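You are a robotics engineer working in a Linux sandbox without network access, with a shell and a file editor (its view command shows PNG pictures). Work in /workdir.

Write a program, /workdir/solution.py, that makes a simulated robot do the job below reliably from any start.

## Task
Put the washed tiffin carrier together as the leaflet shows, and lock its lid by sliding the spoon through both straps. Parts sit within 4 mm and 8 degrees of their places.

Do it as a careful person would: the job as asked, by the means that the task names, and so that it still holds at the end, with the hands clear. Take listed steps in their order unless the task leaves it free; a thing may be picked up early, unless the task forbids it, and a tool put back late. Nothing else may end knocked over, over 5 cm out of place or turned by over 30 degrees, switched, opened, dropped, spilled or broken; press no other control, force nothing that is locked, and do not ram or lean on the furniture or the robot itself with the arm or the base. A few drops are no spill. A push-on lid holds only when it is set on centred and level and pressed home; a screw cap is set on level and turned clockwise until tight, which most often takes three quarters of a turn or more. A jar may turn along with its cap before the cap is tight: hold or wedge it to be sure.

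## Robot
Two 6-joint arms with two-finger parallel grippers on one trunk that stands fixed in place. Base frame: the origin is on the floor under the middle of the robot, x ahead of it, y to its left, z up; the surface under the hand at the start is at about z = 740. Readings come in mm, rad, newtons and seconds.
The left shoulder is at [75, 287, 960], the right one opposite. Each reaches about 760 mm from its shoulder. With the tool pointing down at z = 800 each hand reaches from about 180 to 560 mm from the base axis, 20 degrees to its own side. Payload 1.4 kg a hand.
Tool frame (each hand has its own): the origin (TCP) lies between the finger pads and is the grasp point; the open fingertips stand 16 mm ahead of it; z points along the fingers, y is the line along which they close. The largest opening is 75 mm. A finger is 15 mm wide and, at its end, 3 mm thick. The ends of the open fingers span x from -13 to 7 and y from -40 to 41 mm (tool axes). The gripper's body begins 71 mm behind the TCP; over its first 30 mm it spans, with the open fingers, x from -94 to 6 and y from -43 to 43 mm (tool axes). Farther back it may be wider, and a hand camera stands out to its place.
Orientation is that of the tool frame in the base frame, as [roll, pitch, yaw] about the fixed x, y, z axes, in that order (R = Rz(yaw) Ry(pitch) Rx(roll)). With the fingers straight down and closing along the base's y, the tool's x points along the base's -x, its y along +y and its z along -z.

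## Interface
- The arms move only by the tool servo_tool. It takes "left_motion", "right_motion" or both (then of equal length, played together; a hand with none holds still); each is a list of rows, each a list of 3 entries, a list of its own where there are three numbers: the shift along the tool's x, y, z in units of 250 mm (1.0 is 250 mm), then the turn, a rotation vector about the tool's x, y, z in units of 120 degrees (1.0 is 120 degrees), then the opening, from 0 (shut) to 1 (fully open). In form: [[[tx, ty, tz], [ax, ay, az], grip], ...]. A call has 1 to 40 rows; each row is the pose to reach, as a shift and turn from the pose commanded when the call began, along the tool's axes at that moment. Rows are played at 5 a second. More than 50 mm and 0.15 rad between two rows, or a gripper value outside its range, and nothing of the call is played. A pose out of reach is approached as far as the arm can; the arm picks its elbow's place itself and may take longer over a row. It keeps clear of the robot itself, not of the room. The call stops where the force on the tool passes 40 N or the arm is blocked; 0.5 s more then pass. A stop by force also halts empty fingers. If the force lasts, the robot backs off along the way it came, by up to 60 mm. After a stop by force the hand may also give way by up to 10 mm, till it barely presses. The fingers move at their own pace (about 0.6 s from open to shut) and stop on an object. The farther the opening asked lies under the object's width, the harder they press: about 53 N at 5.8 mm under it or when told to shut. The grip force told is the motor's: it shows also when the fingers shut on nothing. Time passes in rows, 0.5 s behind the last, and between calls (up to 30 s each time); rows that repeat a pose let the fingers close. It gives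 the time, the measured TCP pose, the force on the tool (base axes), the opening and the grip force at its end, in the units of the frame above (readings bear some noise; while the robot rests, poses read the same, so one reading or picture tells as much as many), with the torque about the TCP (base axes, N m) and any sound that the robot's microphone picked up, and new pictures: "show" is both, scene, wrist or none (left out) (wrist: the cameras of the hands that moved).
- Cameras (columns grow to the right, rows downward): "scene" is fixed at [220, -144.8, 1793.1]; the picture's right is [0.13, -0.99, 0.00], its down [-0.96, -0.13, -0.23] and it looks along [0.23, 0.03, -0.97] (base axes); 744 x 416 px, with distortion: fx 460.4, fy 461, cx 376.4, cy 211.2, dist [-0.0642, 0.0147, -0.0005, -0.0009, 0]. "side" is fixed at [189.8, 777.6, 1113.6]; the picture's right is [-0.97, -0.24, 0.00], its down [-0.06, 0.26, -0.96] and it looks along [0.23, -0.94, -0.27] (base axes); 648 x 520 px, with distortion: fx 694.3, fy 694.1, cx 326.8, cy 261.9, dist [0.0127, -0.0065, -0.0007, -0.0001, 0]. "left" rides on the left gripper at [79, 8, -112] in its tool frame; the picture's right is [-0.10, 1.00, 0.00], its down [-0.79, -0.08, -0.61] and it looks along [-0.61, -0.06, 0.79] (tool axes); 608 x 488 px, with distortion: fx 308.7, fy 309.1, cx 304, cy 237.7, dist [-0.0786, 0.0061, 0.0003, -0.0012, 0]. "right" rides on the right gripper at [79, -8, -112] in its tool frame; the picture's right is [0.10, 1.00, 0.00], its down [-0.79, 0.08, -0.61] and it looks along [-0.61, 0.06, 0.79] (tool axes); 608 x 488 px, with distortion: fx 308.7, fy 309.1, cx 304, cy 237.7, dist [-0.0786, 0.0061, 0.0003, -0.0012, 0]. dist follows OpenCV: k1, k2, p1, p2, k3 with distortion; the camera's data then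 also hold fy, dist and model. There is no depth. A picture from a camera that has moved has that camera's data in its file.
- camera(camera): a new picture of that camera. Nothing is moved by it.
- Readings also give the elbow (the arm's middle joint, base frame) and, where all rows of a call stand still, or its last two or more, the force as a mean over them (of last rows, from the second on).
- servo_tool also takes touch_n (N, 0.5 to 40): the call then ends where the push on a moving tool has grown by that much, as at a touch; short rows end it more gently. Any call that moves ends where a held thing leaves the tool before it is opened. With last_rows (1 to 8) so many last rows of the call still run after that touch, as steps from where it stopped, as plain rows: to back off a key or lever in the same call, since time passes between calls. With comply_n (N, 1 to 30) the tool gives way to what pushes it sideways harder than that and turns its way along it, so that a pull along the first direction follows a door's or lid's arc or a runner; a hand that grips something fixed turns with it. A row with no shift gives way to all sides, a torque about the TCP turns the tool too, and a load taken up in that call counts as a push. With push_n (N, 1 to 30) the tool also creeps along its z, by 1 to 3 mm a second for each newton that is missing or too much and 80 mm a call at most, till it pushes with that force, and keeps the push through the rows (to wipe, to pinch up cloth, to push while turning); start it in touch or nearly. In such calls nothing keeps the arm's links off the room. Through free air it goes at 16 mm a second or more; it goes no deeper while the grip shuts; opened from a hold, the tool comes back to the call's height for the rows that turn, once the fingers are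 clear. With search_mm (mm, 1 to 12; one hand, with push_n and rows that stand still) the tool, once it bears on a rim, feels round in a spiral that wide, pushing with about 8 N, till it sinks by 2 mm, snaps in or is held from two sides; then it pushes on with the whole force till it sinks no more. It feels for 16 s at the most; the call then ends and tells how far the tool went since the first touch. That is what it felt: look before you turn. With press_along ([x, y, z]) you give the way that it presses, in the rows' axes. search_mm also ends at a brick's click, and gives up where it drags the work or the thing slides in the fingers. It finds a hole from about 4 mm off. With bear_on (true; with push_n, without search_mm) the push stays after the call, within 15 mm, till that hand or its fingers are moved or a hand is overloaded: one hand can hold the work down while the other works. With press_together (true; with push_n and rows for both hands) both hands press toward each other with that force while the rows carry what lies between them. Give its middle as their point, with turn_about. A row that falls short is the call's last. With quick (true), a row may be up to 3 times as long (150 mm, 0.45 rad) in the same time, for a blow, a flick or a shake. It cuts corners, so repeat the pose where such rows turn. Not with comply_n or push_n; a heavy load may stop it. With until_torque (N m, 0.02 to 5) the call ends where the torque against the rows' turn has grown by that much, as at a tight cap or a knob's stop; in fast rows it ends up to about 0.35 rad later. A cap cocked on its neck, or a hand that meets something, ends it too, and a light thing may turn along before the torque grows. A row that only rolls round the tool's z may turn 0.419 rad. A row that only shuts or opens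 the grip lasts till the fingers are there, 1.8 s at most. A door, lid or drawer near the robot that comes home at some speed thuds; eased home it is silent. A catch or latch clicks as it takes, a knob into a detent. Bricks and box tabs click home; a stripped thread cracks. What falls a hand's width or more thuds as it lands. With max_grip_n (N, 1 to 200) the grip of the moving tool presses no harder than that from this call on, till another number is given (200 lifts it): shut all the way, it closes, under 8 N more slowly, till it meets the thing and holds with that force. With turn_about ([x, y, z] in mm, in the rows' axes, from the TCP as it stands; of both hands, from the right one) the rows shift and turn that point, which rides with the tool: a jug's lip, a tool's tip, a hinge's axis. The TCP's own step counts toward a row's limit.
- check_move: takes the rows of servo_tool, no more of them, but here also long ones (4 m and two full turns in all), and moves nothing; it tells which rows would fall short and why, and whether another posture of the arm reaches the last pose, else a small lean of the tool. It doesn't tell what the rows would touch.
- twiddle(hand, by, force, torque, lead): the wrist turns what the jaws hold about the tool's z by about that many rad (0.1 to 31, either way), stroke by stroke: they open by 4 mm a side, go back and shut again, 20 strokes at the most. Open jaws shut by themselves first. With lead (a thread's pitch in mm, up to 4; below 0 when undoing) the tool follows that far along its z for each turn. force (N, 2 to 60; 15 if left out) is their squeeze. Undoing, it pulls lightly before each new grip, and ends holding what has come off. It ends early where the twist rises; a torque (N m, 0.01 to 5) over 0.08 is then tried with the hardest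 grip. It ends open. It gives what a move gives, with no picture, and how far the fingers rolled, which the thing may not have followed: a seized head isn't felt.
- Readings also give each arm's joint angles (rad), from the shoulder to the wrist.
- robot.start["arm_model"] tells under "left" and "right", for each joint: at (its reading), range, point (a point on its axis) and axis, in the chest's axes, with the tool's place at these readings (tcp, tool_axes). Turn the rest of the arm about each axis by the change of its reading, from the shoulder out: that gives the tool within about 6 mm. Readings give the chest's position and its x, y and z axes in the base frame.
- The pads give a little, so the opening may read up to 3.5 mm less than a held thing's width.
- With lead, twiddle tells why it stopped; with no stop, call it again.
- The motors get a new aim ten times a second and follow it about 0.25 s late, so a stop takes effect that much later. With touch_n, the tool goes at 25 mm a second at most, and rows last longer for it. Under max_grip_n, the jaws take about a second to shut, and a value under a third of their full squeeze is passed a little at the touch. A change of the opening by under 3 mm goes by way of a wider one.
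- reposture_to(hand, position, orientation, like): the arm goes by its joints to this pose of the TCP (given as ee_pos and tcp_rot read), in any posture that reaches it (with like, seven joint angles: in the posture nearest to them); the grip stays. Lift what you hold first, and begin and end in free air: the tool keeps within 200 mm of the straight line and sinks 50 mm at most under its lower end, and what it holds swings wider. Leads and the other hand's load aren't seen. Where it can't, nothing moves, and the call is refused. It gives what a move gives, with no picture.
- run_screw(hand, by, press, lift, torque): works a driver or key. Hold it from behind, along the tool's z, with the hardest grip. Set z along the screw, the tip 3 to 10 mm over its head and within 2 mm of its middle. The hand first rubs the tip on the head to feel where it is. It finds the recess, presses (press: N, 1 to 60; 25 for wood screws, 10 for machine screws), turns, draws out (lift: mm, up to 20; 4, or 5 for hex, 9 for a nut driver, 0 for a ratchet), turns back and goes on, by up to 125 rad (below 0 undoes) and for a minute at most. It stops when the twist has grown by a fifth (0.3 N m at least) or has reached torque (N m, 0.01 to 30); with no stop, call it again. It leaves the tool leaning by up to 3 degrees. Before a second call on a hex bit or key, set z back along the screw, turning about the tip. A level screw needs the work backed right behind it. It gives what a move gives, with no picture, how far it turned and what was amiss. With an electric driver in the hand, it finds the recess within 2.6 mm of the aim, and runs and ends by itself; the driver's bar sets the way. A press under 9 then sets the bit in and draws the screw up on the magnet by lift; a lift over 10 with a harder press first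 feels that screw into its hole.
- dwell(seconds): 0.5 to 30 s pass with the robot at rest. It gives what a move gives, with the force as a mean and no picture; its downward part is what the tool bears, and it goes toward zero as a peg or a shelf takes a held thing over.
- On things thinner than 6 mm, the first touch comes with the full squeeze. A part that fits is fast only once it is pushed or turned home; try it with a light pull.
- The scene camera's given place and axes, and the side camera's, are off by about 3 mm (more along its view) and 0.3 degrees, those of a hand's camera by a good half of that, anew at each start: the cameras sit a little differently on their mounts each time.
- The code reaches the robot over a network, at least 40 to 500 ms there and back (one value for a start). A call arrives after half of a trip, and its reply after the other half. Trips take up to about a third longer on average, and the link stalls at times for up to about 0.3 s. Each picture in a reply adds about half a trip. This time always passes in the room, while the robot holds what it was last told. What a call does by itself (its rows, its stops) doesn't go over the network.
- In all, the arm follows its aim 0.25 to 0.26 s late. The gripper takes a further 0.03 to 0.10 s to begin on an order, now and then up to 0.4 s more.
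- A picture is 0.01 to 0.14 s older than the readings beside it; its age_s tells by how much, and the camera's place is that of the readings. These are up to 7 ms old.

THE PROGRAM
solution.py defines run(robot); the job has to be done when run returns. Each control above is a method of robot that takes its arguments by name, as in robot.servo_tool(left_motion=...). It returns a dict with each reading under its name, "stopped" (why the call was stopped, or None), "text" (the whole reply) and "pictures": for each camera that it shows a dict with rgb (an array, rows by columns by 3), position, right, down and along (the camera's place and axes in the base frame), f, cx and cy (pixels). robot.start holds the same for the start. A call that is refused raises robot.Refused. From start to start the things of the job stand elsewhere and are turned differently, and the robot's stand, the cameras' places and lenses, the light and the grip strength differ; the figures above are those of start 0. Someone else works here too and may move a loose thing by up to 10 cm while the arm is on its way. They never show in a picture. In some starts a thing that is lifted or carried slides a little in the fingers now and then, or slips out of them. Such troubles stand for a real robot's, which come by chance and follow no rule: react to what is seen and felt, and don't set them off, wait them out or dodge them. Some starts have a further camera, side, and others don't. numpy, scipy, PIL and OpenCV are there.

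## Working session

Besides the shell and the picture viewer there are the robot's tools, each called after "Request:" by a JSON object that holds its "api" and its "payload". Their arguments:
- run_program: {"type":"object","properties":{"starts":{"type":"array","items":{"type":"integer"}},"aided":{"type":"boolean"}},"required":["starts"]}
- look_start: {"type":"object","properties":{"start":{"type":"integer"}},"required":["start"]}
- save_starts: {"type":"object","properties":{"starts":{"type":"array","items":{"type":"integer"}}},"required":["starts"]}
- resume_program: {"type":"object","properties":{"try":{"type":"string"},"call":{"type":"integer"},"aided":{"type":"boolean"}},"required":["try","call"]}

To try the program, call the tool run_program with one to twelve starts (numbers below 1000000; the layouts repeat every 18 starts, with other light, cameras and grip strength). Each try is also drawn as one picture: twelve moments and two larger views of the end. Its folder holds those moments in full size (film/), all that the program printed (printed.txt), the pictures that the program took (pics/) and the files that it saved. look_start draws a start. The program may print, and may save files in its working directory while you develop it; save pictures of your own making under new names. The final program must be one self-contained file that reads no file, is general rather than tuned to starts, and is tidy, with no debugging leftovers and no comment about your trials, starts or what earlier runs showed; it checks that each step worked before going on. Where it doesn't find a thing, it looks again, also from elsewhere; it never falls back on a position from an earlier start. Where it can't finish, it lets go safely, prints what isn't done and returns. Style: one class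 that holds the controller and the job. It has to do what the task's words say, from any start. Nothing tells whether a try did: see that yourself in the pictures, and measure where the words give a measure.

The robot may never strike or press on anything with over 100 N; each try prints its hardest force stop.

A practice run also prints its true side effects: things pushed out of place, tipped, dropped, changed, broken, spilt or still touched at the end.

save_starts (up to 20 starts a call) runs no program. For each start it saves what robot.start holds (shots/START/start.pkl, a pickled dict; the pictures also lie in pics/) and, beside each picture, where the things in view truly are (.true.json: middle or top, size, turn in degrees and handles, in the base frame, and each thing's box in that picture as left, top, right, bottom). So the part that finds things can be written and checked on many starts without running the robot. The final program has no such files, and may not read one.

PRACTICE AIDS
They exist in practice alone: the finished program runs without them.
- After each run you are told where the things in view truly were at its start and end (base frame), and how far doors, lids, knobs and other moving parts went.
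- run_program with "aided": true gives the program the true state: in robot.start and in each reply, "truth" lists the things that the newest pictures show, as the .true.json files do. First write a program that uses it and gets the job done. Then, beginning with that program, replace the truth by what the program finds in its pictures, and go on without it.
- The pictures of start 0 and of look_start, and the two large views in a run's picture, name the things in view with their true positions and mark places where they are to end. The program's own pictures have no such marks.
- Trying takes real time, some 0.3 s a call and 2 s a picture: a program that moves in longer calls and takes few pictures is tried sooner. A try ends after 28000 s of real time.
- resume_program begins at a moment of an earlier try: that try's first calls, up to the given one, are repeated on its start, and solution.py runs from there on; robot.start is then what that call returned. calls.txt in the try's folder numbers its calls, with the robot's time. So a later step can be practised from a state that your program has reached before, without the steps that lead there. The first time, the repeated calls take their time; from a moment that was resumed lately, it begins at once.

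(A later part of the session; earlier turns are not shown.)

```bash
cd /workdir && mkdir -p dev v && cat > dev/ov.py <<'E'
import pickle, json, glob, numpy as np, cv2
names=['tiffin frame','green tin','yellow tin','red tin','rice rack','divider','sauce cup','tiffin lid','long spoon','spoon rest']
ims=[]
for s in range(18):
    d=pickle.load(open(f'shots/{s}/start.pkl','rb'))
    T={}
    for f in glob.glob(f'shots/{s}/pics/*.true.json'):
        for t in json.load(open(f))['things']: T[t['name']]=t
    print(s,list(d['pictures']),d['left_ee_pos'],d['right_ee_pos'],d['chest position'],d['pictures']['scene']['position'],d['pictures']['scene']['f'],d['pictures']['scene']['rgb'].shape,d['pictures']['left']['f'],d['pictures']['left']['rgb'].shape, d['pictures']['side']['position'])
    for n,t in T.items(): print('    ',n,t['centre'],t['size'],t['yaw'],t['foot_top_z'])
    ims.append(cv2.resize(d['pictures']['scene']['rgb'][:,:,::-1],(744,416)))
for k in range(3):
    a=ims[k*6:k*6+6]
    cv2.imwrite(f'v/ov{k}.png',np.vstack([np.hstack(a[i*2:i*2+2]) for i in range(3)]))
E
python3 dev/ov.py
```

```text
0 ['scene', 'right', 'left', 'side'] [261.7, 80.4, 1013.0] [295.1, -155.5, 972.8] [-0.0, -0.0, 960.1] [ 220.  -144.8 1793.1] 460.4 (416, 744, 3) 308.7 (488, 608, 3) [ 189.8  777.6 1113.6]
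     tiffin frame [544.0, -24.0, 820.0] [130.0, 100.0, 161.0] 166.0 [740.0, 901.0]
     green tin [330.0, -329.0, 763.0] [143.0, 111.0, 46.0] -8.0 [740.0, 786.0]
     yellow tin [508.0, 186.0, 763.0] [143.0, 111.0, 46.0] 142.0 [740.0, 786.0]
     red tin [327.0, 101.0, 763.0] [143.0, 111.0, 46.0] 86.0 [740.0, 786.0]
     rice rack [385.0, -51.0, 755.0] [99.0, 99.0, 31.0] -166.0 [740.0, 771.0]
     divider [371.0, -184.0, 755.0] [76.0, 87.0, 31.0] -19.0 [740.0, 771.0]
     sauce cup [512.0, -215.0, 754.0] [50.0, 49.0, 28.0] 177.0 [740.0, 768.0]
     tiffin lid [532.0, -333.0, 762.0] [143.0, 110.0, 44.0] 4.0 [740.0, 784.0]
     long spoon [277.0, -135.0, 757.0] [206.0, 33.0, 8.0] -87.0 [753.0, 761.0]
     spoon rest [277.0, -132.0, 748.0] [120.0, 28.0, 16.0] -87.0 [740.0, 756.0]
     thumb nut [306.0, 330.0, 748.0] [23.0, 23.0, 16.0] -90.0 [740.0, 756.0]
     new washer [391.0, 325.0, 759.0] [25.0, 25.0, 39.0] -90.0 [740.0, 779.0]
     knurled headgear [476.0, 315.0, 778.0] [38.0, 38.0, 76.0] -90.0 [740.0, 815.0]
1 ['scene', 'right', 'left', 'side'] [325.5, 224.6, 972.5] [264.8, -69.7, 972.4] [0.2, -0.0, 960.1] [ 151.1 -113.9 1719.8] 528.8 (416, 744, 3) 308.7 (488, 608, 3) [ 155.6 1213.9 1176.3]
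     tiffin frame [596.0, 62.0, 820.0] [130.0, 100.0, 161.0] -161.0 [740.0, 901.0]
     green tin [393.0, -206.0, 763.0] [143.0, 111.0, 46.0] -178.0 [740.0, 786.0]
     yellow tin [587.0, 261.0, 763.0] [143.0, 111.0, 46.0] -19.0 [740.0, 786.0]
     red tin [398.0, 324.0, 763.0] [143.0, 111.0, 46.0] -161.0 [740.0, 786.0]
     rice rack [431.0, 152.0, 755.0] [99.0, 99.0, 31.0] -96.0 [740.0, 771.0]
     divider [437.0, 1.0, 755.0] [76.0, 87.0, 31.0] 151.0 [740.0, 771.0]
     sauce cup [536.0, -61.0, 754.0] [50.0, 49.0, 28.0] -100.0 [740.0, 768.0]
     tiffin lid [554.0, -198.0, 762.0] [143.0, 110.0, 44.0] -1.0 [740.0, 784.0]
     long spoon [326.0, 32.0, 757.0] [206.0, 33.0, 8.0] -93.0 [753.0, 761.0]
     spoon rest [326.0, 35.0, 748.0] [120.0, 28.0, 16.0] -93.0 [740.0, 756.0]
     thumb nut [356.0, 480.0, 748.0] [23.0, 23.0, 16.0] -90.0 [740.0, 756.0]
     new washer [441.0, 475.0, 759.0] [25.0, 25.0, 39.0] -90.0 [740.0, 779.0]
     knurled headgear [526.0, 465.0, 778.0] [38.0, 38.0, 76.0] -90.0 [740.0, 815.0]
2 ['scene', 'right', 'left', 'side'] [282.6, 176.3, 993.4] [285.5, -429.1, 969.8] [0.1, 0.2, 959.8] [  75.1 -288.  2111.3] 528.8 (416, 744, 3) 308.7 (488, 608, 3) [ -22.9 1116.8 1204.7]
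     tiffin frame [582.0, 68.0, 820.0] [130.0, 100.0, 161.0] -72.0 [740.0, 901.0]
     green tin [389.0, -184.0, 763.0] [143.0, 111.0, 46.0] -5.0 [740.0, 786.0]
     yellow tin [556.0, 299.0, 763.0] [143.0, 111.0, 46.0] -97.0 [740.0, 786.0]
     red tin [374.0, 301.0, 763.0] [143.0, 111.0, 46.0] -153.0 [740.0, 786.0]
     rice rack [437.0, 124.0, 755.0] [99.0, 99.0, 31.0] -82.0 [740.0, 771.0]
     divider [443.0, -52.0, 755.0] [76.0, 87.0, 31.0] -17.0 [740.0, 771.0]
     sauce cup [630.0, -73.0, 754.0] [50.0, 49.0, 28.0] 52.0 [740.0, 768.0]
     tiffin lid [580.0, -222.0, 762.0] [143.0, 110.0, 44.0] 158.0 [740.0, 784.0]
     long spoon [335.0, 33.0, 757.0] [206.0, 33.0, 8.0] -83.0 [753.0, 761.0]
     spoon rest [335.0, 36.0, 748.0] [120.0, 28.0, 16.0] -83.0 [740.0, 756.0]
     thumb nut [356.0, 480.0, 748.0] [23.0, 23.0, 16.0] -90.0 [740.0, 756.0]
     new washer [441.0, 475.0, 759.0] [25.0, 25.0, 39.0] -90.0 [740.0, 779.0]
     knurled headgear [526.0, 465.0, 778.0] [38.0, 38.0, 76.0] -90.0 [740.0, 815.0]
3 ['scene', 'right', 'left', 'side'] [270.1, 42.9, 973.8] [295.4, -155.7, 971.4] [0.0, -0.1, 960.1] [ 642.5  -77.4 1753.7] 488.2 (416, 744, 3) 308.7 (488, 608, 3) [ -57.8  976.8 1164.9]
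     tiffin frame [593.0, -86.0, 820.0] [130.0, 100.0, 161.0] -100.0 [740.0, 901.0]
     green tin [402.0, -342.0, 763.0] [143.0, 111.0, 46.0] -1.0 [740.0, 786.0]
     yellow tin [529.0, 114.0, 763.0] [143.0, 111.0, 46.0] 89.0 [740.0, 786.0]
     red tin [372.0, 167.0, 763.0] [143.0, 111.0, 46.0] -178.0 [740.0, 786.0]
     rice rack [437.0, -55.0, 755.0] [99.0, 99.0, 31.0] -98.0 [740.0, 771.0]
     divider [439.0, -199.0, 755.0] [76.0, 87.0, 31.0] -33.0 [740.0, 771.0]
     sauce cup [544.0, -229.0, 754.0] [50.0, 49.0, 28.0] -168.0 [740.0, 768.0]
     tiffin lid [571.0, -332.0, 762.0] [143.0, 110.0, 44.0] -1.0 [740.0, 784.0]
     long spoon [338.0, -122.0, 757.0] [206.0, 33.0, 8.0] -90.0 [753.0, 761.0]
     spoon rest [338.0, -118.0, 748.0] [120.0, 28.0, 16.0] -90.0 [740.0, 756.0]
     thumb nut [356.0, 330.0, 748.0] [23.0, 23.0, 16.0] -90.0 [740.0, 756.0]
     new washer [441.0, 325.0, 759.0] [25.0, 25.0, 39.0] -90.0 [740.0, 779.0]
     knurled headgear [526.0, 315.0, 778.0] [38.0, 38.0, 76.0] -90.0 [740.0, 815.0]
4 ['scene', 'right', 'left', 'side'] [263.9, 74.6, 973.7] [328.1, -220.5, 972.8] [0.0, 0.0, 960.1] [ 472.9  153.2 1775.9] 528.8 (416, 744, 3) 308.7 (488, 608, 3) [-160.5 -738.8 1247.5]
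     tiffin frame [487.0, -46.0, 820.0] [130.0, 100.0, 161.0] 1.0 [740.0, 901.0]
     green tin [292.0, -336.0, 763.0] [143.0, 111.0, 46.0] -93.0 [740.0, 786.0]
     yellow tin [439.0, 198.0, 763.0] [143.0, 111.0, 46.0] 87.0 [740.0, 786.0]
     red tin [277.0, 147.0, 763.0] [143.0, 111.0, 46.0] -6.0 [740.0, 786.0]
     rice rack [339.0, -50.0, 755.0] [99.0, 99.0, 31.0] -88.0 [740.0, 771.0]
     divider [351.0, -189.0, 755.0] [76.0, 87.0, 31.0] -148.0 [740.0, 771.0]
     sauce cup [488.0, -183.0, 754.0] [50.0, 49.0, 28.0] 21.0 [740.0, 768.0]
     tiffin lid [468.0, -347.0, 762.0] [143.0, 110.0, 44.0] -106.0 [740.0, 784.0]
     long spoon [248.0, -126.0, 757.0] [206.0, 33.0, 8.0] -88.0 [753.0, 761.0]
     spoon rest [248.0, -123.0, 748.0] [120.0, 28.0, 16.0] -88.0 [740.0, 756.0]
     thumb nut [256.0, 330.0, 748.0] [23.0, 23.0, 16.0] -90.0 [740.0, 756.0]
     new washer [341.0, 325.0, 759.0] [25.0, 25.0, 39.0] -90.0 [740.0, 779.0]
     knurled headgear [426.0, 315.0, 778.0] [38.0, 38.0, 76.0] -90.0 [740.0, 815.0]
     tiffin leaflet [685.0, -100.0, 873.0] [420.0, 193.0, 265.0] -90.0 [740.0, 1005.0]
     bell cover [496.0, 400.0, 760.0] [48.0, 48.0, 40.0] -90.0 [740.0, 780.0]
5 ['scene', 'right', 'left', 'side'] [301.6, 145.7, 971.8] [264.6, -54.0, 973.0] [0.1, 0.1, 960.0] [ 604.3  193.3 1716.6] 507.6 (416, 744, 3) 308.7 (488, 608, 3) [-113.  1064.3 1331.3]
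     tiffin frame [446.0, 0.0, 820.0] [130.0, 100.0, 161.0] -90.0 [740.0, 901.0]
     green tin [290.0, -231.0, 763.0] [143.0, 111.0, 46.0] -58.0 [740.0, 786.0]
     yellow tin [495.0, 237.0, 763.0] [143.0, 111.0, 46.0] -107.0 [740.0, 786.0]
     red tin [286.0, 284.0, 763.0] [143.0, 111.0, 46.0] 114.0 [740.0, 786.0]
     rice rack [322.0, 88.0, 755.0] [99.0, 99.0, 31.0] -98.0 [740.0, 771.0]
     divider [309.0, -67.0, 755.0] [76.0, 87.0, 31.0] 8.0 [740.0, 771.0]
     sauce cup [540.0, 32.0, 754.0] [50.0, 49.0, 28.0] 100.0 [740.0, 768.0]
     tiffin lid [476.0, -168.0, 762.0] [143.0, 110.0, 44.0] -2.0 [740.0, 784.0]
     long spoon [225.0, -4.0, 757.0] [206.0, 33.0, 8.0] -94.0 [753.0, 761.0]
     spoon rest [225.0, -1.0, 748.0] [120.0, 28.0, 16.0] -94.0 [740.0, 756.0]
     new washer [341.0, 425.0, 759.0] [25.0, 25.0, 39.0] -90.0 [740.0, 779.0]
     knurled headgear [426.0, 415.0, 778.0] [38.0, 38.0, 76.0] -90.0 [740.0, 815.0]
     thumb nut [256.0, 430.0, 748.0] [23.0, 23.0, 16.0] -90.0 [740.0, 756.0]
     tiffin leaflet [685.0, 0.0, 873.0] [420.0, 193.0, 265.0] -90.0 [740.0, 1005.0]
6 ['scene', 'right', 'left', 'side'] [272.2, 29.7, 973.9] [360.9, -235.0, 971.9] [0.1, -0.2, 960.2] [ 697.4   -5.4 1725.6] 507.5 (416, 744, 3) 308.7 (488, 608, 3) [ -71.5 -788.9 1255.6]
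     tiffin frame [533.0, -137.0, 820.0] [130.0, 100.0, 161.0] -95.0 [740.0, 901.0]
     green tin [328.0, -411.0, 763.0] [143.0, 111.0, 46.0] -174.0 [740.0, 786.0]
     yellow tin [497.0, 85.0, 763.0] [143.0, 111.0, 46.0] 87.0 [740.0, 786.0]
     red tin [327.0, 118.0, 763.0] [143.0, 111.0, 46.0] -110.0 [740.0, 786.0]
     rice rack [387.0, -85.0, 755.0] [99.0, 99.0, 31.0] -88.0 [740.0, 771.0]
     divider [394.0, -244.0, 755.0] [76.0, 87.0, 31.0] -41.0 [740.0, 771.0]
     sauce cup [552.0, -268.0, 754.0] [50.0, 49.0, 28.0] -43.0 [740.0, 768.0]
     tiffin lid [523.0, -388.0, 762.0] [143.0, 110.0, 44.0] 7.0 [740.0, 784.0]
     long spoon [287.0, -148.0, 757.0] [206.0, 33.0, 8.0] -93.0 [753.0, 761.0]
     spoon rest [287.0, -145.0, 748.0] [120.0, 28.0, 16.0] -93.0 [740.0, 756.0]
     thumb nut [306.0, 280.0, 748.0] [23.0, 23.0, 16.0] -90.0 [740.0, 756.0]
     new washer [391.0, 275.0, 759.0] [25.0, 25.0, 39.0] -90.0 [740.0, 779.0]
     knurled headgear [476.0, 265.0, 778.0] [38.0, 38.0, 76.0] -90.0 [740.0, 815.0]
     tiffin leaflet [735.0, -150.0, 873.0] [420.0, 193.0, 265.0] -90.0 [740.0, 1005.0]
7 ['scene', 'right', 'left', 'side'] [270.9, 36.4, 968.9] [286.9, -170.1, 994.3] [-0.1, -0.1, 960.1] [ 656.    95.8 1735.1] 528.8 (416, 744, 3) 308.7 (488, 608, 3) [-103.3 -777.  1224.7]
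     tiffin frame [542.0, -80.0, 820.0] [130.0, 100.0, 161.0] -91.0 [740.0, 901.0]
     green tin [338.0, -406.0, 763.0] [143.0, 111.0, 46.0] 143.0 [740.0, 786.0]
     yellow tin [500.0, 149.0, 763.0] [143.0, 111.0, 46.0] -96.0 [740.0, 786.0]
     red tin [335.0, 141.0, 763.0] [143.0, 111.0, 46.0] 122.0 [740.0, 786.0]
     rice rack [420.0, -128.0, 755.0] [99.0, 99.0, 31.0] -90.0 [740.0, 771.0]
     divider [359.0, -249.0, 755.0] [76.0, 87.0, 31.0] -91.0 [740.0, 771.0]
     sauce cup [509.0, -244.0, 754.0] [50.0, 49.0, 28.0] -124.0 [740.0, 768.0]
     tiffin lid [539.0, -381.0, 762.0] [143.0, 110.0, 44.0] -6.0 [740.0, 784.0]
     long spoon [269.0, -119.0, 757.0] [206.0, 33.0, 8.0] -95.0 [753.0, 761.0]
     spoon rest [269.0, -116.0, 748.0] [120.0, 28.0, 16.0] -95.0 [740.0, 756.0]
     thumb nut [306.0, 280.0, 748.0] [23.0, 23.0, 16.0] -90.0 [740.0, 756.0]
     new washer [391.0, 275.0, 759.0] [25.0, 25.0, 39.0] -90.0 [740.0, 779.0]
     knurled headgear [476.0, 265.0, 778.0] [38.0, 38.0, 76.0] -90.0 [740.0, 815.0]
8 ['scene', 'right', 'left', 'side'] [264.6, 56.6, 1006.0] [303.2, -254.2, 1001.6] [-0.0, 0.2, 960.0] [  94.1  153.1 2095.1] 528.8 (416, 744, 3) 308.7 (488, 608, 3) [ 104.4  681.9 1092.5]
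     tiffin frame [567.0, -133.0, 820.0] [130.0, 100.0, 161.0] -84.0 [740.0, 901.0]
     green tin [359.0, -391.0, 763.0] [143.0, 111.0, 46.0] -154.0 [740.0, 786.0]
     yellow tin [559.0, 84.0, 763.0] [143.0, 111.0, 46.0] 76.0 [740.0, 786.0]
     red tin [391.0, 138.0, 763.0] [143.0, 111.0, 46.0] 113.0 [740.0, 786.0]
     rice rack [421.0, -101.0, 755.0] [99.0, 99.0, 31.0] -91.0 [740.0, 771.0]
     divider [417.0, -238.0, 755.0] [76.0, 87.0, 31.0] -36.0 [740.0, 771.0]
     sauce cup [539.0, -304.0, 754.0] [50.0, 49.0, 28.0] 130.0 [740.0, 768.0]
     tiffin lid [737.0, -349.0, 762.0] [143.0, 110.0, 44.0] -8.0 [740.0, 784.0]
     long spoon [312.0, -132.0, 757.0] [206.0, 33.0, 8.0] -92.0 [753.0, 761.0]
     spoon rest [312.0, -129.0, 748.0] [120.0, 28.0, 16.0] -92.0 [740.0, 756.0]
     thumb nut [356.0, 280.0, 748.0] [23.0, 23.0, 16.0] -90.0 [740.0, 756.0]
     new washer [441.0, 275.0, 759.0] [25.0, 25.0, 39.0] -90.0 [740.0, 779.0]
     knurled headgear [526.0, 265.0, 778.0] [38.0, 38.0, 76.0] -90.0 [740.0, 815.0]
9 ['scene', 'right', 'left', 'side'] [318.1, 99.8, 974.2] [319.7, -232.9, 972.9] [-0.2, 0.0, 959.9] [ 291.6  190.  1751.9] 425.9 (416, 744, 3) 308.7 (488, 608, 3) [ 158.9 1015.6 1415.9]
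     tiffin frame [625.0, -170.0, 820.0] [130.0, 100.0, 161.0] 135.0 [740.0, 901.0]
     green tin [442.0, -325.0, 763.0] [143.0, 111.0, 46.0] -56.0 [740.0, 786.0]
     yellow tin [581.0, 205.0, 763.0] [143.0, 111.0, 46.0] -85.0 [740.0, 786.0]
     red tin [407.0, 175.0, 763.0] [143.0, 111.0, 46.0] -123.0 [740.0, 786.0]
     rice rack [466.0, -29.0, 755.0] [99.0, 99.0, 31.0] -89.0 [740.0, 771.0]
     divider [600.0, 50.0, 755.0] [76.0, 87.0, 31.0] 75.0 [740.0, 771.0]
     sauce cup [451.0, -172.0, 754.0] [50.0, 49.0, 28.0] -122.0 [740.0, 768.0]
     tiffin lid [626.0, -329.0, 762.0] [143.0, 110.0, 44.0] 4.0 [740.0, 784.0]
     long spoon [370.0, -87.0, 757.0] [206.0, 33.0, 8.0] -96.0 [753.0, 761.0]
     spoon rest [371.0, -84.0, 748.0] [120.0, 28.0, 16.0] -96.0 [740.0, 756.0]
     thumb nut [406.0, 330.0, 748.0] [23.0, 23.0, 16.0] -90.0 [740.0, 756.0]
     new washer [491.0, 325.0, 759.0] [25.0, 25.0, 39.0] -90.0 [740.0, 779.0]
     knurled headgear [576.0, 315.0, 778.0] [38.0, 38.0, 76.0] -90.0 [740.0, 815.0]
10 ['scene', 'right', 'left', 'side'] [300.9, 145.9, 997.2] [254.5, -89.4, 1004.8] [0.0, 0.1, 960.0] [ 665.1 -165.3 1772.2] 429.6 (416, 744, 3) 308.7 (488, 608, 3) [ 199.6  808.2 1169.3]
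     tiffin frame [526.0, 59.0, 820.0] [130.0, 100.0, 161.0] 168.0 [740.0, 901.0]
     green tin [298.0, -299.0, 763.0] [143.0, 111.0, 46.0] -18.0 [740.0, 786.0]
     yellow tin [481.0, 264.0, 763.0] [143.0, 111.0, 46.0] -179.0 [740.0, 786.0]
     red tin [296.0, 205.0, 763.0] [143.0, 111.0, 46.0] -131.0 [740.0, 786.0]
     rice rack [373.0, 16.0, 755.0] [99.0, 99.0, 31.0] -85.0 [740.0, 771.0]
     divider [374.0, -153.0, 755.0] [76.0, 87.0, 31.0] -10.0 [740.0, 771.0]
     sauce cup [525.0, -128.0, 754.0] [50.0, 49.0, 28.0] -118.0 [740.0, 768.0]
     tiffin lid [512.0, -319.0, 762.0] [143.0, 110.0, 44.0] 163.0 [740.0, 784.0]
     long spoon [270.0, -48.0, 757.0] [206.0, 33.0, 8.0] -91.0 [753.0, 761.0]
     spoon rest [271.0, -45.0, 748.0] [120.0, 28.0, 16.0] -91.0 [740.0, 756.0]
     thumb nut [306.0, 380.0, 748.0] [23.0, 23.0, 16.0] -90.0 [740.0, 756.0]
     new washer [391.0, 375.0, 759.0] [25.0, 25.0, 39.0] -90.0 [740.0, 779.0]
     knurled headgear [476.0, 365.0, 778.0] [38.0, 38.0, 76.0] -90.0 [740.0, 815.0]
11 ['scene', 'right', 'left', 'side'] [305.5, 136.5, 973.5] [309.8, -120.0, 973.5] [-0.1, -0.1, 960.0] [ 164.5 -187.6 1768.1] 528.8 (416, 744, 3) 308.7 (488, 608, 3) [  95.6  765.5 1137.4]
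     tiffin frame [533.0, 20.0, 820.0] [130.0, 100.0, 161.0] 153.0 [740.0, 901.0]
     green tin [335.0, -244.0, 763.0] [143.0, 111.0, 46.0] -3.0 [740.0, 786.0]
     yellow tin [519.0, 207.0, 763.0] [143.0, 111.0, 46.0] -6.0 [740.0, 786.0]
     red tin [321.0, 196.0, 763.0] [143.0, 111.0, 46.0] -65.0 [740.0, 786.0]
     rice rack [369.0, 28.0, 755.0] [99.0, 99.0, 31.0] -89.0 [740.0, 771.0]
     divider [379.0, -92.0, 755.0] [76.0, 87.0, 31.0] 171.0 [740.0, 771.0]
     sauce cup [576.0, -173.0, 754.0] [50.0, 49.0, 28.0] 62.0 [740.0, 768.0]
     tiffin lid [536.0, -300.0, 762.0] [143.0, 110.0, 44.0] 1.0 [740.0, 784.0]
     long spoon [269.0, -46.0, 757.0] [206.0, 33.0, 8.0] -90.0 [753.0, 761.0]
     spoon rest [269.0, -43.0, 748.0] [120.0, 28.0, 16.0] -90.0 [740.0, 756.0]
     thumb nut [306.0, 380.0, 748.0] [23.0, 23.0, 16.0] -90.0 [740.0, 756.0]
     new washer [391.0, 375.0, 759.0] [25.0, 25.0, 39.0] -90.0 [740.0, 779.0]
     knurled headgear [476.0, 365.0, 778.0] [38.0, 38.0, 76.0] -90.0 [740.0, 815.0]
     bell cover [546.0, 450.0, 760.0] [48.0, 48.0, 40.0] -90.0 [740.0, 780.0]
     tiffin leaflet [735.0, -50.0, 873.0] [420.0, 193.0, 265.0] -90.0 [740.0, 1005.0]
12 ['scene', 'right', 'left', 'side'] [259.3, 83.3, 998.9] [310.3, -121.3, 972.2] [0.2, 0.0, 960.0] [ 437.7  -54.8 1778. ] 431.2 (416, 744, 3) 308.7 (488, 608, 3) [ -88.  -699.8 1267.2]
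     tiffin frame [521.0, -59.0, 820.0] [130.0, 100.0, 161.0] -106.0 [740.0, 901.0]
     green tin [330.0, -340.0, 763.0] [143.0, 111.0, 46.0] -33.0 [740.0, 786.0]
     yellow tin [503.0, 173.0, 763.0] [143.0, 111.0, 46.0] 90.0 [740.0, 786.0]
     red tin [331.0, 177.0, 763.0] [143.0, 111.0, 46.0] -72.0 [740.0, 786.0]
     rice rack [384.0, 7.0, 755.0] [99.0, 99.0, 31.0] -89.0 [740.0, 771.0]
     divider [378.0, -165.0, 755.0] [76.0, 87.0, 31.0] 80.0 [740.0, 771.0]
     sauce cup [527.0, -182.0, 754.0] [50.0, 49.0, 28.0] 157.0 [740.0, 768.0]
     tiffin lid [531.0, -305.0, 762.0] [143.0, 110.0, 44.0] -8.0 [740.0, 784.0]
     long spoon [288.0, -37.0, 757.0] [206.0, 33.0, 8.0] -88.0 [753.0, 761.0]
     spoon rest [288.0, -34.0, 748.0] [120.0, 28.0, 16.0] -88.0 [740.0, 756.0]
     thumb nut [306.0, 330.0, 748.0] [23.0, 23.0, 16.0] -90.0 [740.0, 756.0]
     new washer [391.0, 325.0, 759.0] [25.0, 25.0, 39.0] -90.0 [740.0, 779.0]
     knurled headgear [476.0, 315.0, 778.0] [38.0, 38.0, 76.0] -90.0 [740.0, 815.0]
     tiffin leaflet [735.0, -100.0, 873.0] [420.0, 193.0, 265.0] -90.0 [740.0, 1005.0]
13 ['scene', 'right', 'left', 'side'] [329.8, 217.9, 972.7] [264.8, -51.7, 973.9] [-0.1, -0.2, 960.0] [ 223.6  220.4 1784. ] 514.3 (416, 744, 3) 308.7 (488, 608, 3) [  79.9  856.6 1172.2]
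     tiffin frame [596.0, 137.0, 820.0] [130.0, 100.0, 161.0] 165.0 [740.0, 901.0]
     green tin [395.0, -188.0, 763.0] [143.0, 111.0, 46.0] -11.0 [740.0, 786.0]
     yellow tin [570.0, 301.0, 763.0] [143.0, 111.0, 46.0] 175.0 [740.0, 786.0]
     red tin [406.0, 343.0, 763.0] [143.0, 111.0, 46.0] -97.0 [740.0, 786.0]
     rice rack [447.0, 91.0, 755.0] [99.0, 99.0, 31.0] -81.0 [740.0, 771.0]
     divider [439.0, -47.0, 755.0] [76.0, 87.0, 31.0] -24.0 [740.0, 771.0]
     sauce cup [545.0, -23.0, 754.0] [50.0, 49.0, 28.0] 100.0 [740.0, 768.0]
     tiffin lid [593.0, -193.0, 762.0] [143.0, 110.0, 44.0] 9.0 [740.0, 784.0]
     long spoon [314.0, 72.0, 757.0] [206.0, 33.0, 8.0] -88.0 [753.0, 761.0]
     spoon rest [314.0, 75.0, 748.0] [120.0, 28.0, 16.0] -88.0 [740.0, 756.0]
     thumb nut [356.0, 480.0, 748.0] [23.0, 23.0, 16.0] -90.0 [740.0, 756.0]
     new washer [441.0, 475.0, 759.0] [25.0, 25.0, 39.0] -90.0 [740.0, 779.0]
     knurled headgear [526.0, 465.0, 778.0] [38.0, 38.0, 76.0] -90.0 [740.0, 815.0]
14 ['scene', 'right', 'left', 'side'] [272.6, 447.8, 970.9] [288.2, -168.6, 1028.8] [-0.0, 0.1, 960.1] [  62.1  376.7 2136.8] 528.8 (416, 744, 3) 308.7 (488, 608, 3) [-182.9 -689.9 1082.7]
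     tiffin frame [593.0, -138.0, 820.0] [130.0, 100.0, 161.0] 73.0 [740.0, 901.0]
     green tin [373.0, -311.0, 763.0] [143.0, 111.0, 46.0] 9.0 [740.0, 786.0]
     yellow tin [572.0, 172.0, 763.0] [143.0, 111.0, 46.0] -24.0 [740.0, 786.0]
     red tin [382.0, 185.0, 763.0] [143.0, 111.0, 46.0] -113.0 [740.0, 786.0]
     rice rack [426.0, 0.0, 755.0] [99.0, 99.0, 31.0] -104.0 [740.0, 771.0]
     divider [444.0, -148.0, 755.0] [76.0, 87.0, 31.0] 179.0 [740.0, 771.0]
     sauce cup [620.0, 25.0, 754.0] [50.0, 49.0, 28.0] -23.0 [740.0, 768.0]
     tiffin lid [564.0, -324.0, 762.0] [143.0, 110.0, 44.0] 22.0 [740.0, 784.0]
     long spoon [316.0, -120.0, 757.0] [206.0, 33.0, 8.0] -92.0 [753.0, 761.0]
     thumb nut [356.0, 330.0, 748.0] [23.0, 23.0, 16.0] -90.0 [740.0, 756.0]
     cross handle [361.0, 575.0, 746.0] [60.0, 60.0, 12.0] -75.0 [740.0, 752.0]
     spoon rest [317.0, -117.0, 748.0] [120.0, 28.0, 16.0] -92.0 [740.0, 756.0]
     new washer [441.0, 325.0, 759.0] [25.0, 25.0, 39.0] -90.0 [740.0, 779.0]
     scrap tray [491.0, 615.0, 753.0] [120.0, 85.0, 26.0] -88.0 [740.0, 766.0]
     knurled headgear [526.0, 315.0, 778.0] [38.0, 38.0, 76.0] -90.0 [740.0, 815.0]
     bell cover [596.0, 400.0, 760.0] [48.0, 48.0, 40.0] -90.0 [740.0, 780.0]
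15 ['scene', 'right', 'left', 'side'] [270.5, 40.5, 974.2] [326.4, -225.8, 1004.0] [0.1, 0.1, 960.1] [ 655.7 -147.1 1746.1] 482.5 (416, 744, 3) 308.7 (488, 608, 3) [-121.8 -738.9 1181.1]
     tiffin frame [538.0, -106.0, 820.0] [130.0, 100.0, 161.0] -97.0 [740.0, 901.0]
     green tin [340.0, -338.0, 763.0] [143.0, 111.0, 46.0] -7.0 [740.0, 786.0]
     yellow tin [520.0, 81.0, 763.0] [143.0, 111.0, 46.0] 2.0 [740.0, 786.0]
     red tin [342.0, 183.0, 763.0] [143.0, 111.0, 46.0] -58.0 [740.0, 786.0]
     rice rack [368.0, -57.0, 755.0] [99.0, 99.0, 31.0] -90.0 [740.0, 771.0]
     divider [413.0, -190.0, 755.0] [76.0, 87.0, 31.0] -21.0 [740.0, 771.0]
     sauce cup [520.0, -223.0, 754.0] [50.0, 49.0, 28.0] -96.0 [740.0, 768.0]
     tiffin lid [514.0, -326.0, 762.0] [143.0, 110.0, 44.0] 2.0 [740.0, 784.0]
     long spoon [284.0, -101.0, 757.0] [206.0, 33.0, 8.0] -90.0 [753.0, 761.0]
     spoon rest [284.0, -98.0, 748.0] [120.0, 28.0, 16.0] -90.0 [740.0, 756.0]
     thumb nut [306.0, 330.0, 748.0] [23.0, 23.0, 16.0] -90.0 [740.0, 756.0]
     new washer [391.0, 325.0, 759.0] [25.0, 25.0, 39.0] -90.0 [740.0, 779.0]
     knurled headgear [476.0, 315.0, 778.0] [38.0, 38.0, 76.0] -90.0 [740.0, 815.0]
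     tiffin leaflet [710.0, -85.0, 873.0] [420.0, 193.0, 265.0] -90.0 [740.0, 1005.0]
16 ['scene', 'right', 'left', 'side'] [313.9, 114.8, 973.0] [312.6, -108.0, 973.5] [0.0, 0.1, 960.0] [ 665.6   36.5 1740.6] 496.1 (416, 744, 3) 308.7 (488, 608, 3) [  63.3  747.  1061.5]
     tiffin frame [539.0, -25.0, 820.0] [130.0, 100.0, 161.0] -155.0 [740.0, 901.0]
     green tin [315.0, -289.0, 763.0] [143.0, 111.0, 46.0] 2.0 [740.0, 786.0]
     yellow tin [516.0, 203.0, 763.0] [143.0, 111.0, 46.0] 171.0 [740.0, 786.0]
     red tin [324.0, 178.0, 763.0] [143.0, 111.0, 46.0] 29.0 [740.0, 786.0]
     rice rack [378.0, 17.0, 755.0] [99.0, 99.0, 31.0] -81.0 [740.0, 771.0]
     divider [362.0, -152.0, 755.0] [76.0, 87.0, 31.0] 171.0 [740.0, 771.0]
     sauce cup [468.0, -169.0, 754.0] [50.0, 49.0, 28.0] -104.0 [740.0, 768.0]
     tiffin lid [524.0, -286.0, 762.0] [143.0, 110.0, 44.0] 7.0 [740.0, 784.0]
     long spoon [275.0, -47.0, 757.0] [206.0, 33.0, 8.0] -88.0 [753.0, 761.0]
     spoon rest [275.0, -44.0, 748.0] [120.0, 28.0, 16.0] -88.0 [740.0, 756.0]
     thumb nut [306.0, 380.0, 748.0] [23.0, 23.0, 16.0] -90.0 [740.0, 756.0]
     new washer [391.0, 375.0, 759.0] [25.0, 25.0, 39.0] -90.0 [740.0, 779.0]
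     knurled headgear [476.0, 365.0, 778.0] [38.0, 38.0, 76.0] -90.0 [740.0, 815.0]
     tiffin leaflet [735.0, -50.0, 873.0] [420.0, 193.0, 265.0] -90.0 [740.0, 1005.0]
17 ['scene', 'right', 'left', 'side'] [300.8, 140.8, 972.0] [337.2, -205.3, 973.3] [0.2, 0.0, 960.0] [ 177.5  -83.7 1774.2] 528.8 (416, 744, 3) 308.7 (488, 608, 3) [ 317.3  753.3 1133. ]
     tiffin frame [536.0, -49.0, 820.0] [130.0, 100.0, 161.0] -3.0 [740.0, 901.0]
     green tin [321.0, -362.0, 763.0] [143.0, 111.0, 46.0] -43.0 [740.0, 786.0]
     yellow tin [541.0, 125.0, 763.0] [143.0, 111.0, 46.0] 82.0 [740.0, 786.0]
     red tin [346.0, 188.0, 763.0] [143.0, 111.0, 46.0] 131.0 [740.0, 786.0]
     rice rack [396.0, -4.0, 755.0] [99.0, 99.0, 31.0] -89.0 [740.0, 771.0]
     divider [376.0, -181.0, 755.0] [76.0, 87.0, 31.0] 82.0 [740.0, 771.0]
     sauce cup [532.0, -145.0, 754.0] [50.0, 49.0, 28.0] -92.0 [740.0, 768.0]
     tiffin lid [523.0, -327.0, 762.0] [143.0, 110.0, 44.0] 1.0 [740.0, 784.0]
     long spoon [273.0, -34.0, 757.0] [206.0, 33.0, 8.0] -89.0 [753.0, 761.0]
     spoon rest [273.0, -30.0, 748.0] [120.0, 28.0, 16.0] -89.0 [740.0, 756.0]
     thumb nut [306.0, 330.0, 748.0] [23.0, 23.0, 16.0] -90.0 [740.0, 756.0]
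     new washer [391.0, 325.0, 759.0] [25.0, 25.0, 39.0] -90.0 [740.0, 779.0]
     knurled headgear [476.0, 315.0, 778.0] [38.0, 38.0, 76.0] -90.0 [740.0, 815.0]
     bell cover [546.0, 400.0, 760.0] [48.0, 48.0, 40.0] -90.0 [740.0, 780.0]
     tiffin leaflet [735.0, -100.0, 873.0] [420.0, 193.0, 265.0] -90.0 [740.0, 1005.0]
```

View /workdir/v/ov0.png

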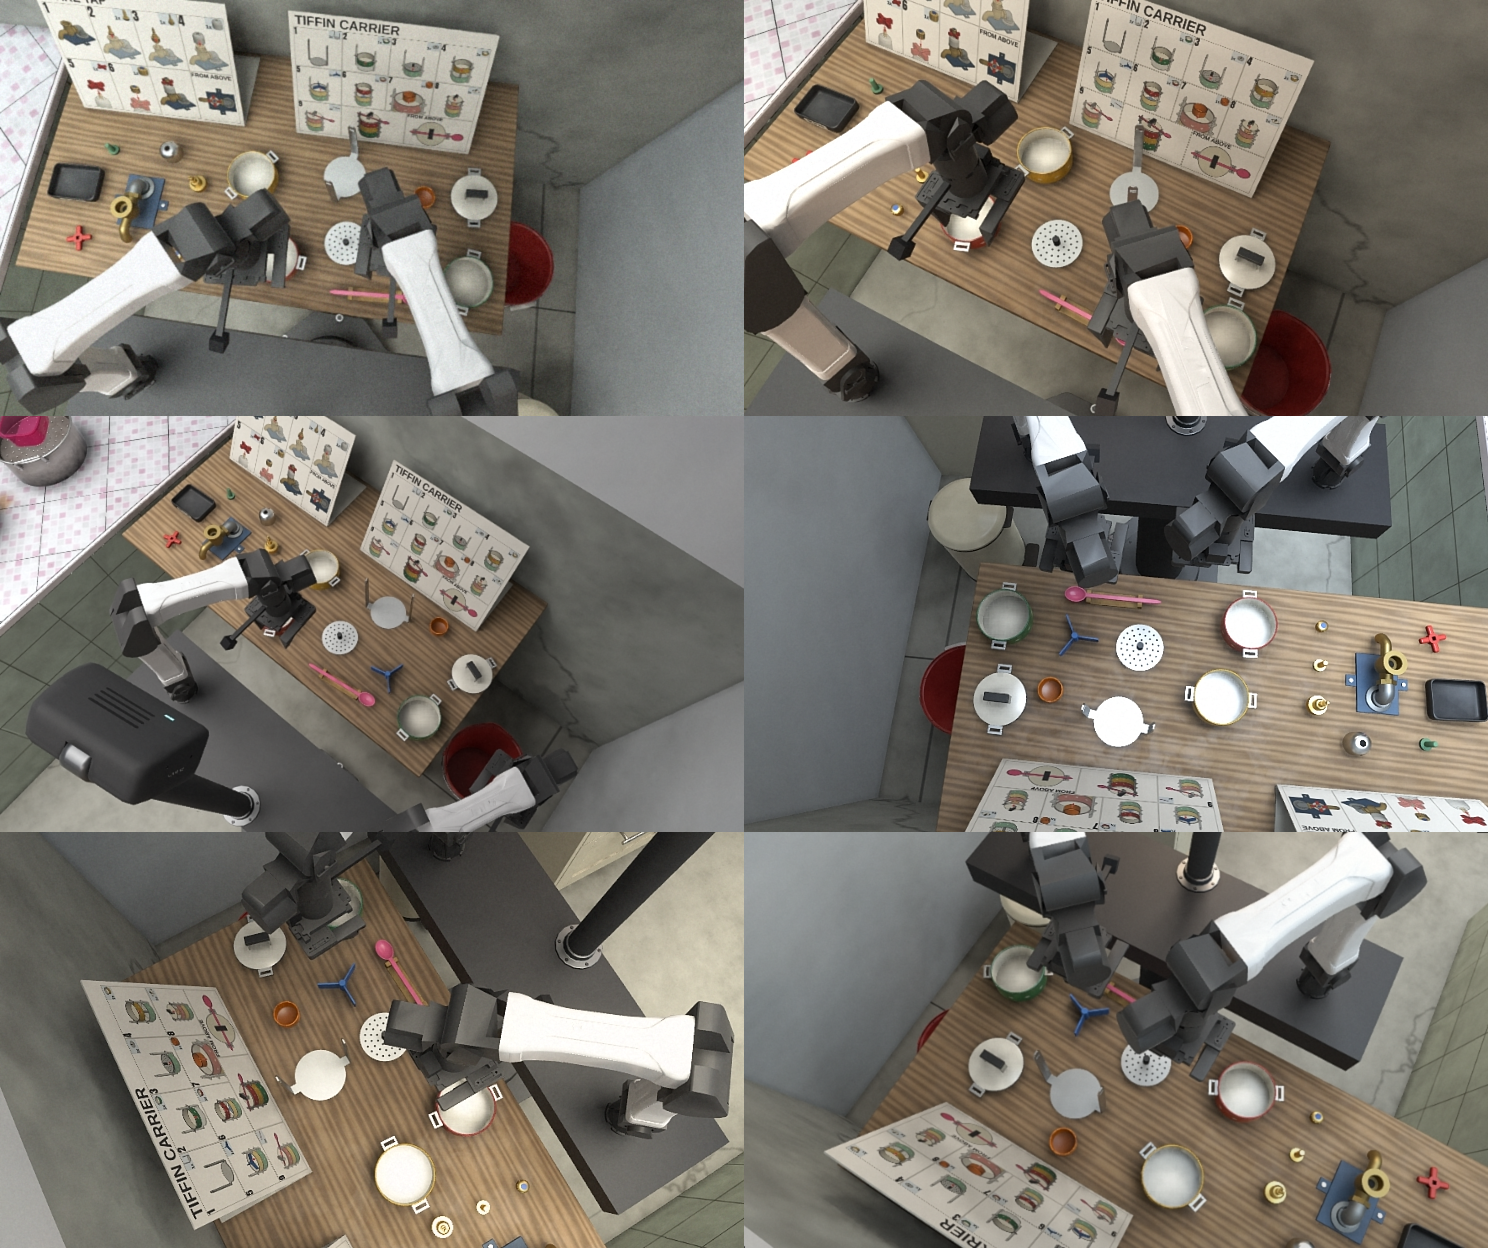

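View /workdir/v/ov1.png

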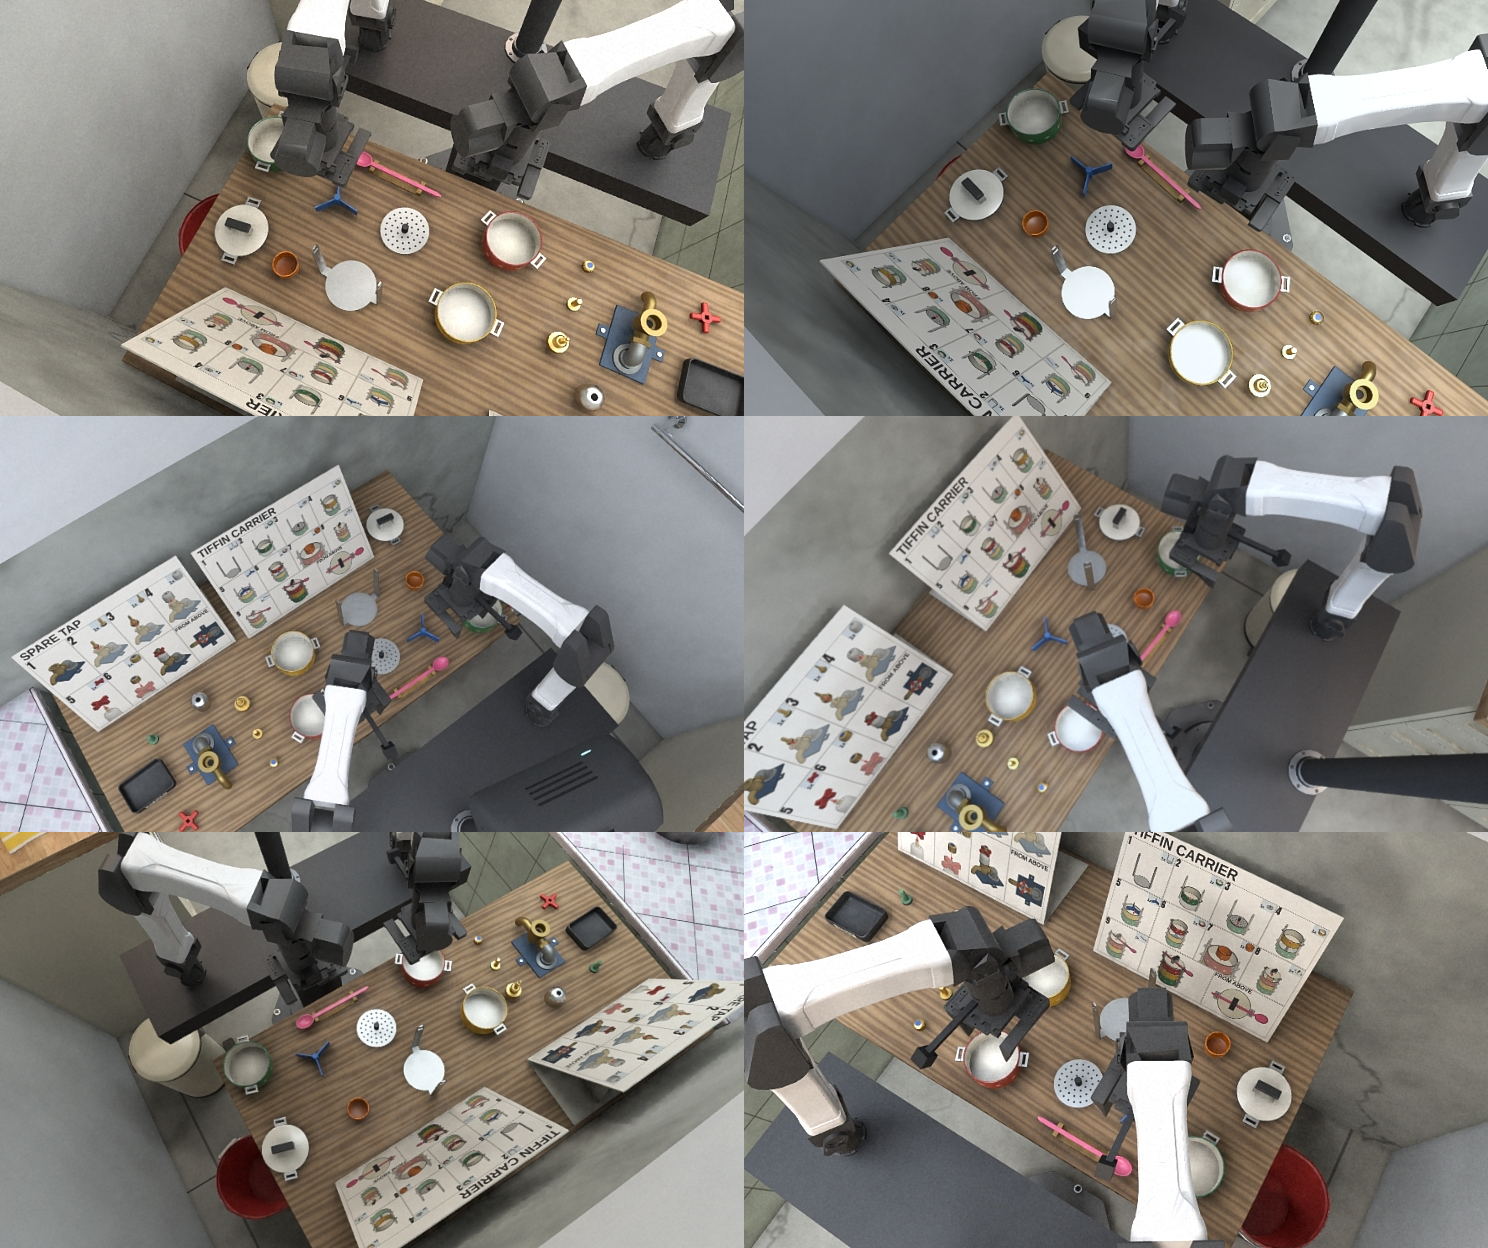

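View /workdir/v/ov2.png

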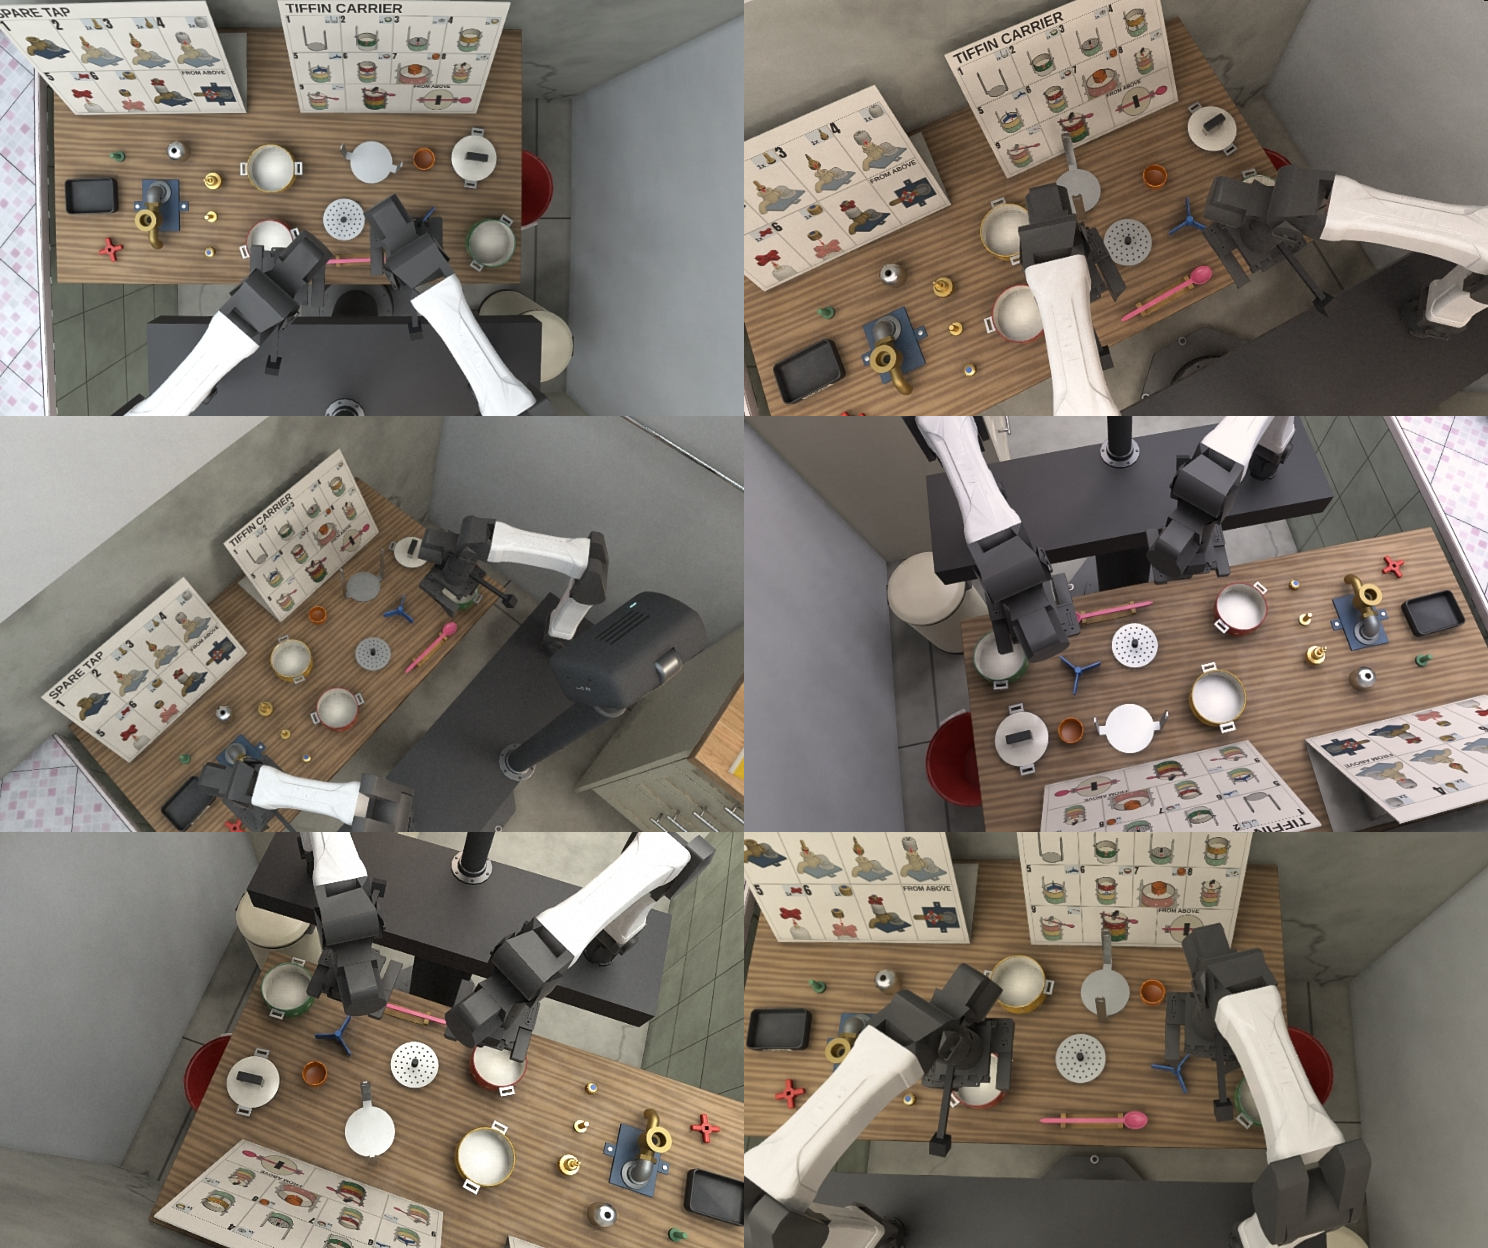

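```bash
cd /workdir && cat > dev/base0.py <<'E'
import numpy as np, pickle, time, os
from scipy.spatial.transform import Rotation as Rot
def rv(v): return Rot.from_rotvec(v).as_matrix()
def logR(R): return Rot.from_matrix(R).as_rotvec()
DOWN=np.diag([-1.,1,-1])
def orient(yaw,tilt,roll=0):
    # heading yaw, fingers leaning forward by tilt, rolled about tool z
    return rv([0,0,np.radians(yaw)])@rv([0,-np.radians(tilt),0])@DOWN@rv([0,0,np.radians(roll)])
class X:
    def __init__(s,robot):
        s.r=robot; s.last=robot.start; s.grip={h:min(1,robot.start[h+'_grip_width']/74.9) for h in('left','right')}; s.log=[]
    def pose(s,h):
        return np.array(s.last[h+'_ee_pos'],float),Rot.from_euler('xyz',s.last[h+'_tcp_rot']).as_matrix()
    def move(s,h,p,R=None,grip=None,step=30,astep=.12,hold=0,**kw):
        p0,R0=s.pose(h)
        if R is None: R=R0
        if grip is not None: s.grip[h]=grip
        d=R0.T@(np.array(p,float)-p0); w=logR(R0.T@R)
        n=int(max(1,np.ceil(np.linalg.norm(d)/step),np.ceil(np.linalg.norm(w)/astep)))
        rows=[[list(d*min(i,n)/n/250),list(w*min(i,n)/n/np.radians(120)),s.grip[h]] for i in range(1,n+1+hold)]
        s.last=s.r.servo_tool(**{h+'_motion':rows},**kw)
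        p1,R1=s.pose(h)
        print('move',h,np.round(p,1),'err',np.round(p1-p,1),np.round(np.degrees(logR(R1@R.T)),2),'F',s.last[h+'_force'],'w',s.last[h+'_grip_width'],s.last['stopped'],'t',s.last['t'])
        return s.last
    def pic(s,c,tag=''):
        r=s.r.camera(camera=c)
        s.log.append((tag,c,r,{k:v for k,v in s.last.items() if k!='pictures'}))
        return r
    def save(s):
        pickle.dump(s.log,open('log.pkl','wb'))
E
cat dev/base0.py > solution.py; cat >> solution.py <<'E'
def run(robot):
    x=X(robot)
    print(os.getcwd(), os.listdir('.'), os.cpu_count())
    print([a for a in dir(robot) if not a.startswith('_')])
    r=robot.check_move(right_motion=[[[0,0,0],[0,0,0],1],[[-1.5,0,0],[0,0,0],1]])
    print({k:v for k,v in r.items() if k!='pictures'})
    for y,z,xx in [(-200,1010,600),(-100,1010,600),(0,1010,590),(-200,930,570)]:
        x.move('right',[xx,y,z],orient(0 if y<0 else 10,40))
        r=x.pic('right')
    print({k:v for k,v in r.items() if k!='pictures'})
    print(x.last['text'])
    x.move('right',[570,-190,880],orient(0,35)); x.pic('right')
    x.move('right',[570,-150,880],orient(20,35)); x.pic('right')
    x.move('right',[500,-190,980],orient(0,35))
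    x.save()
E
```

```text
(no output)
```

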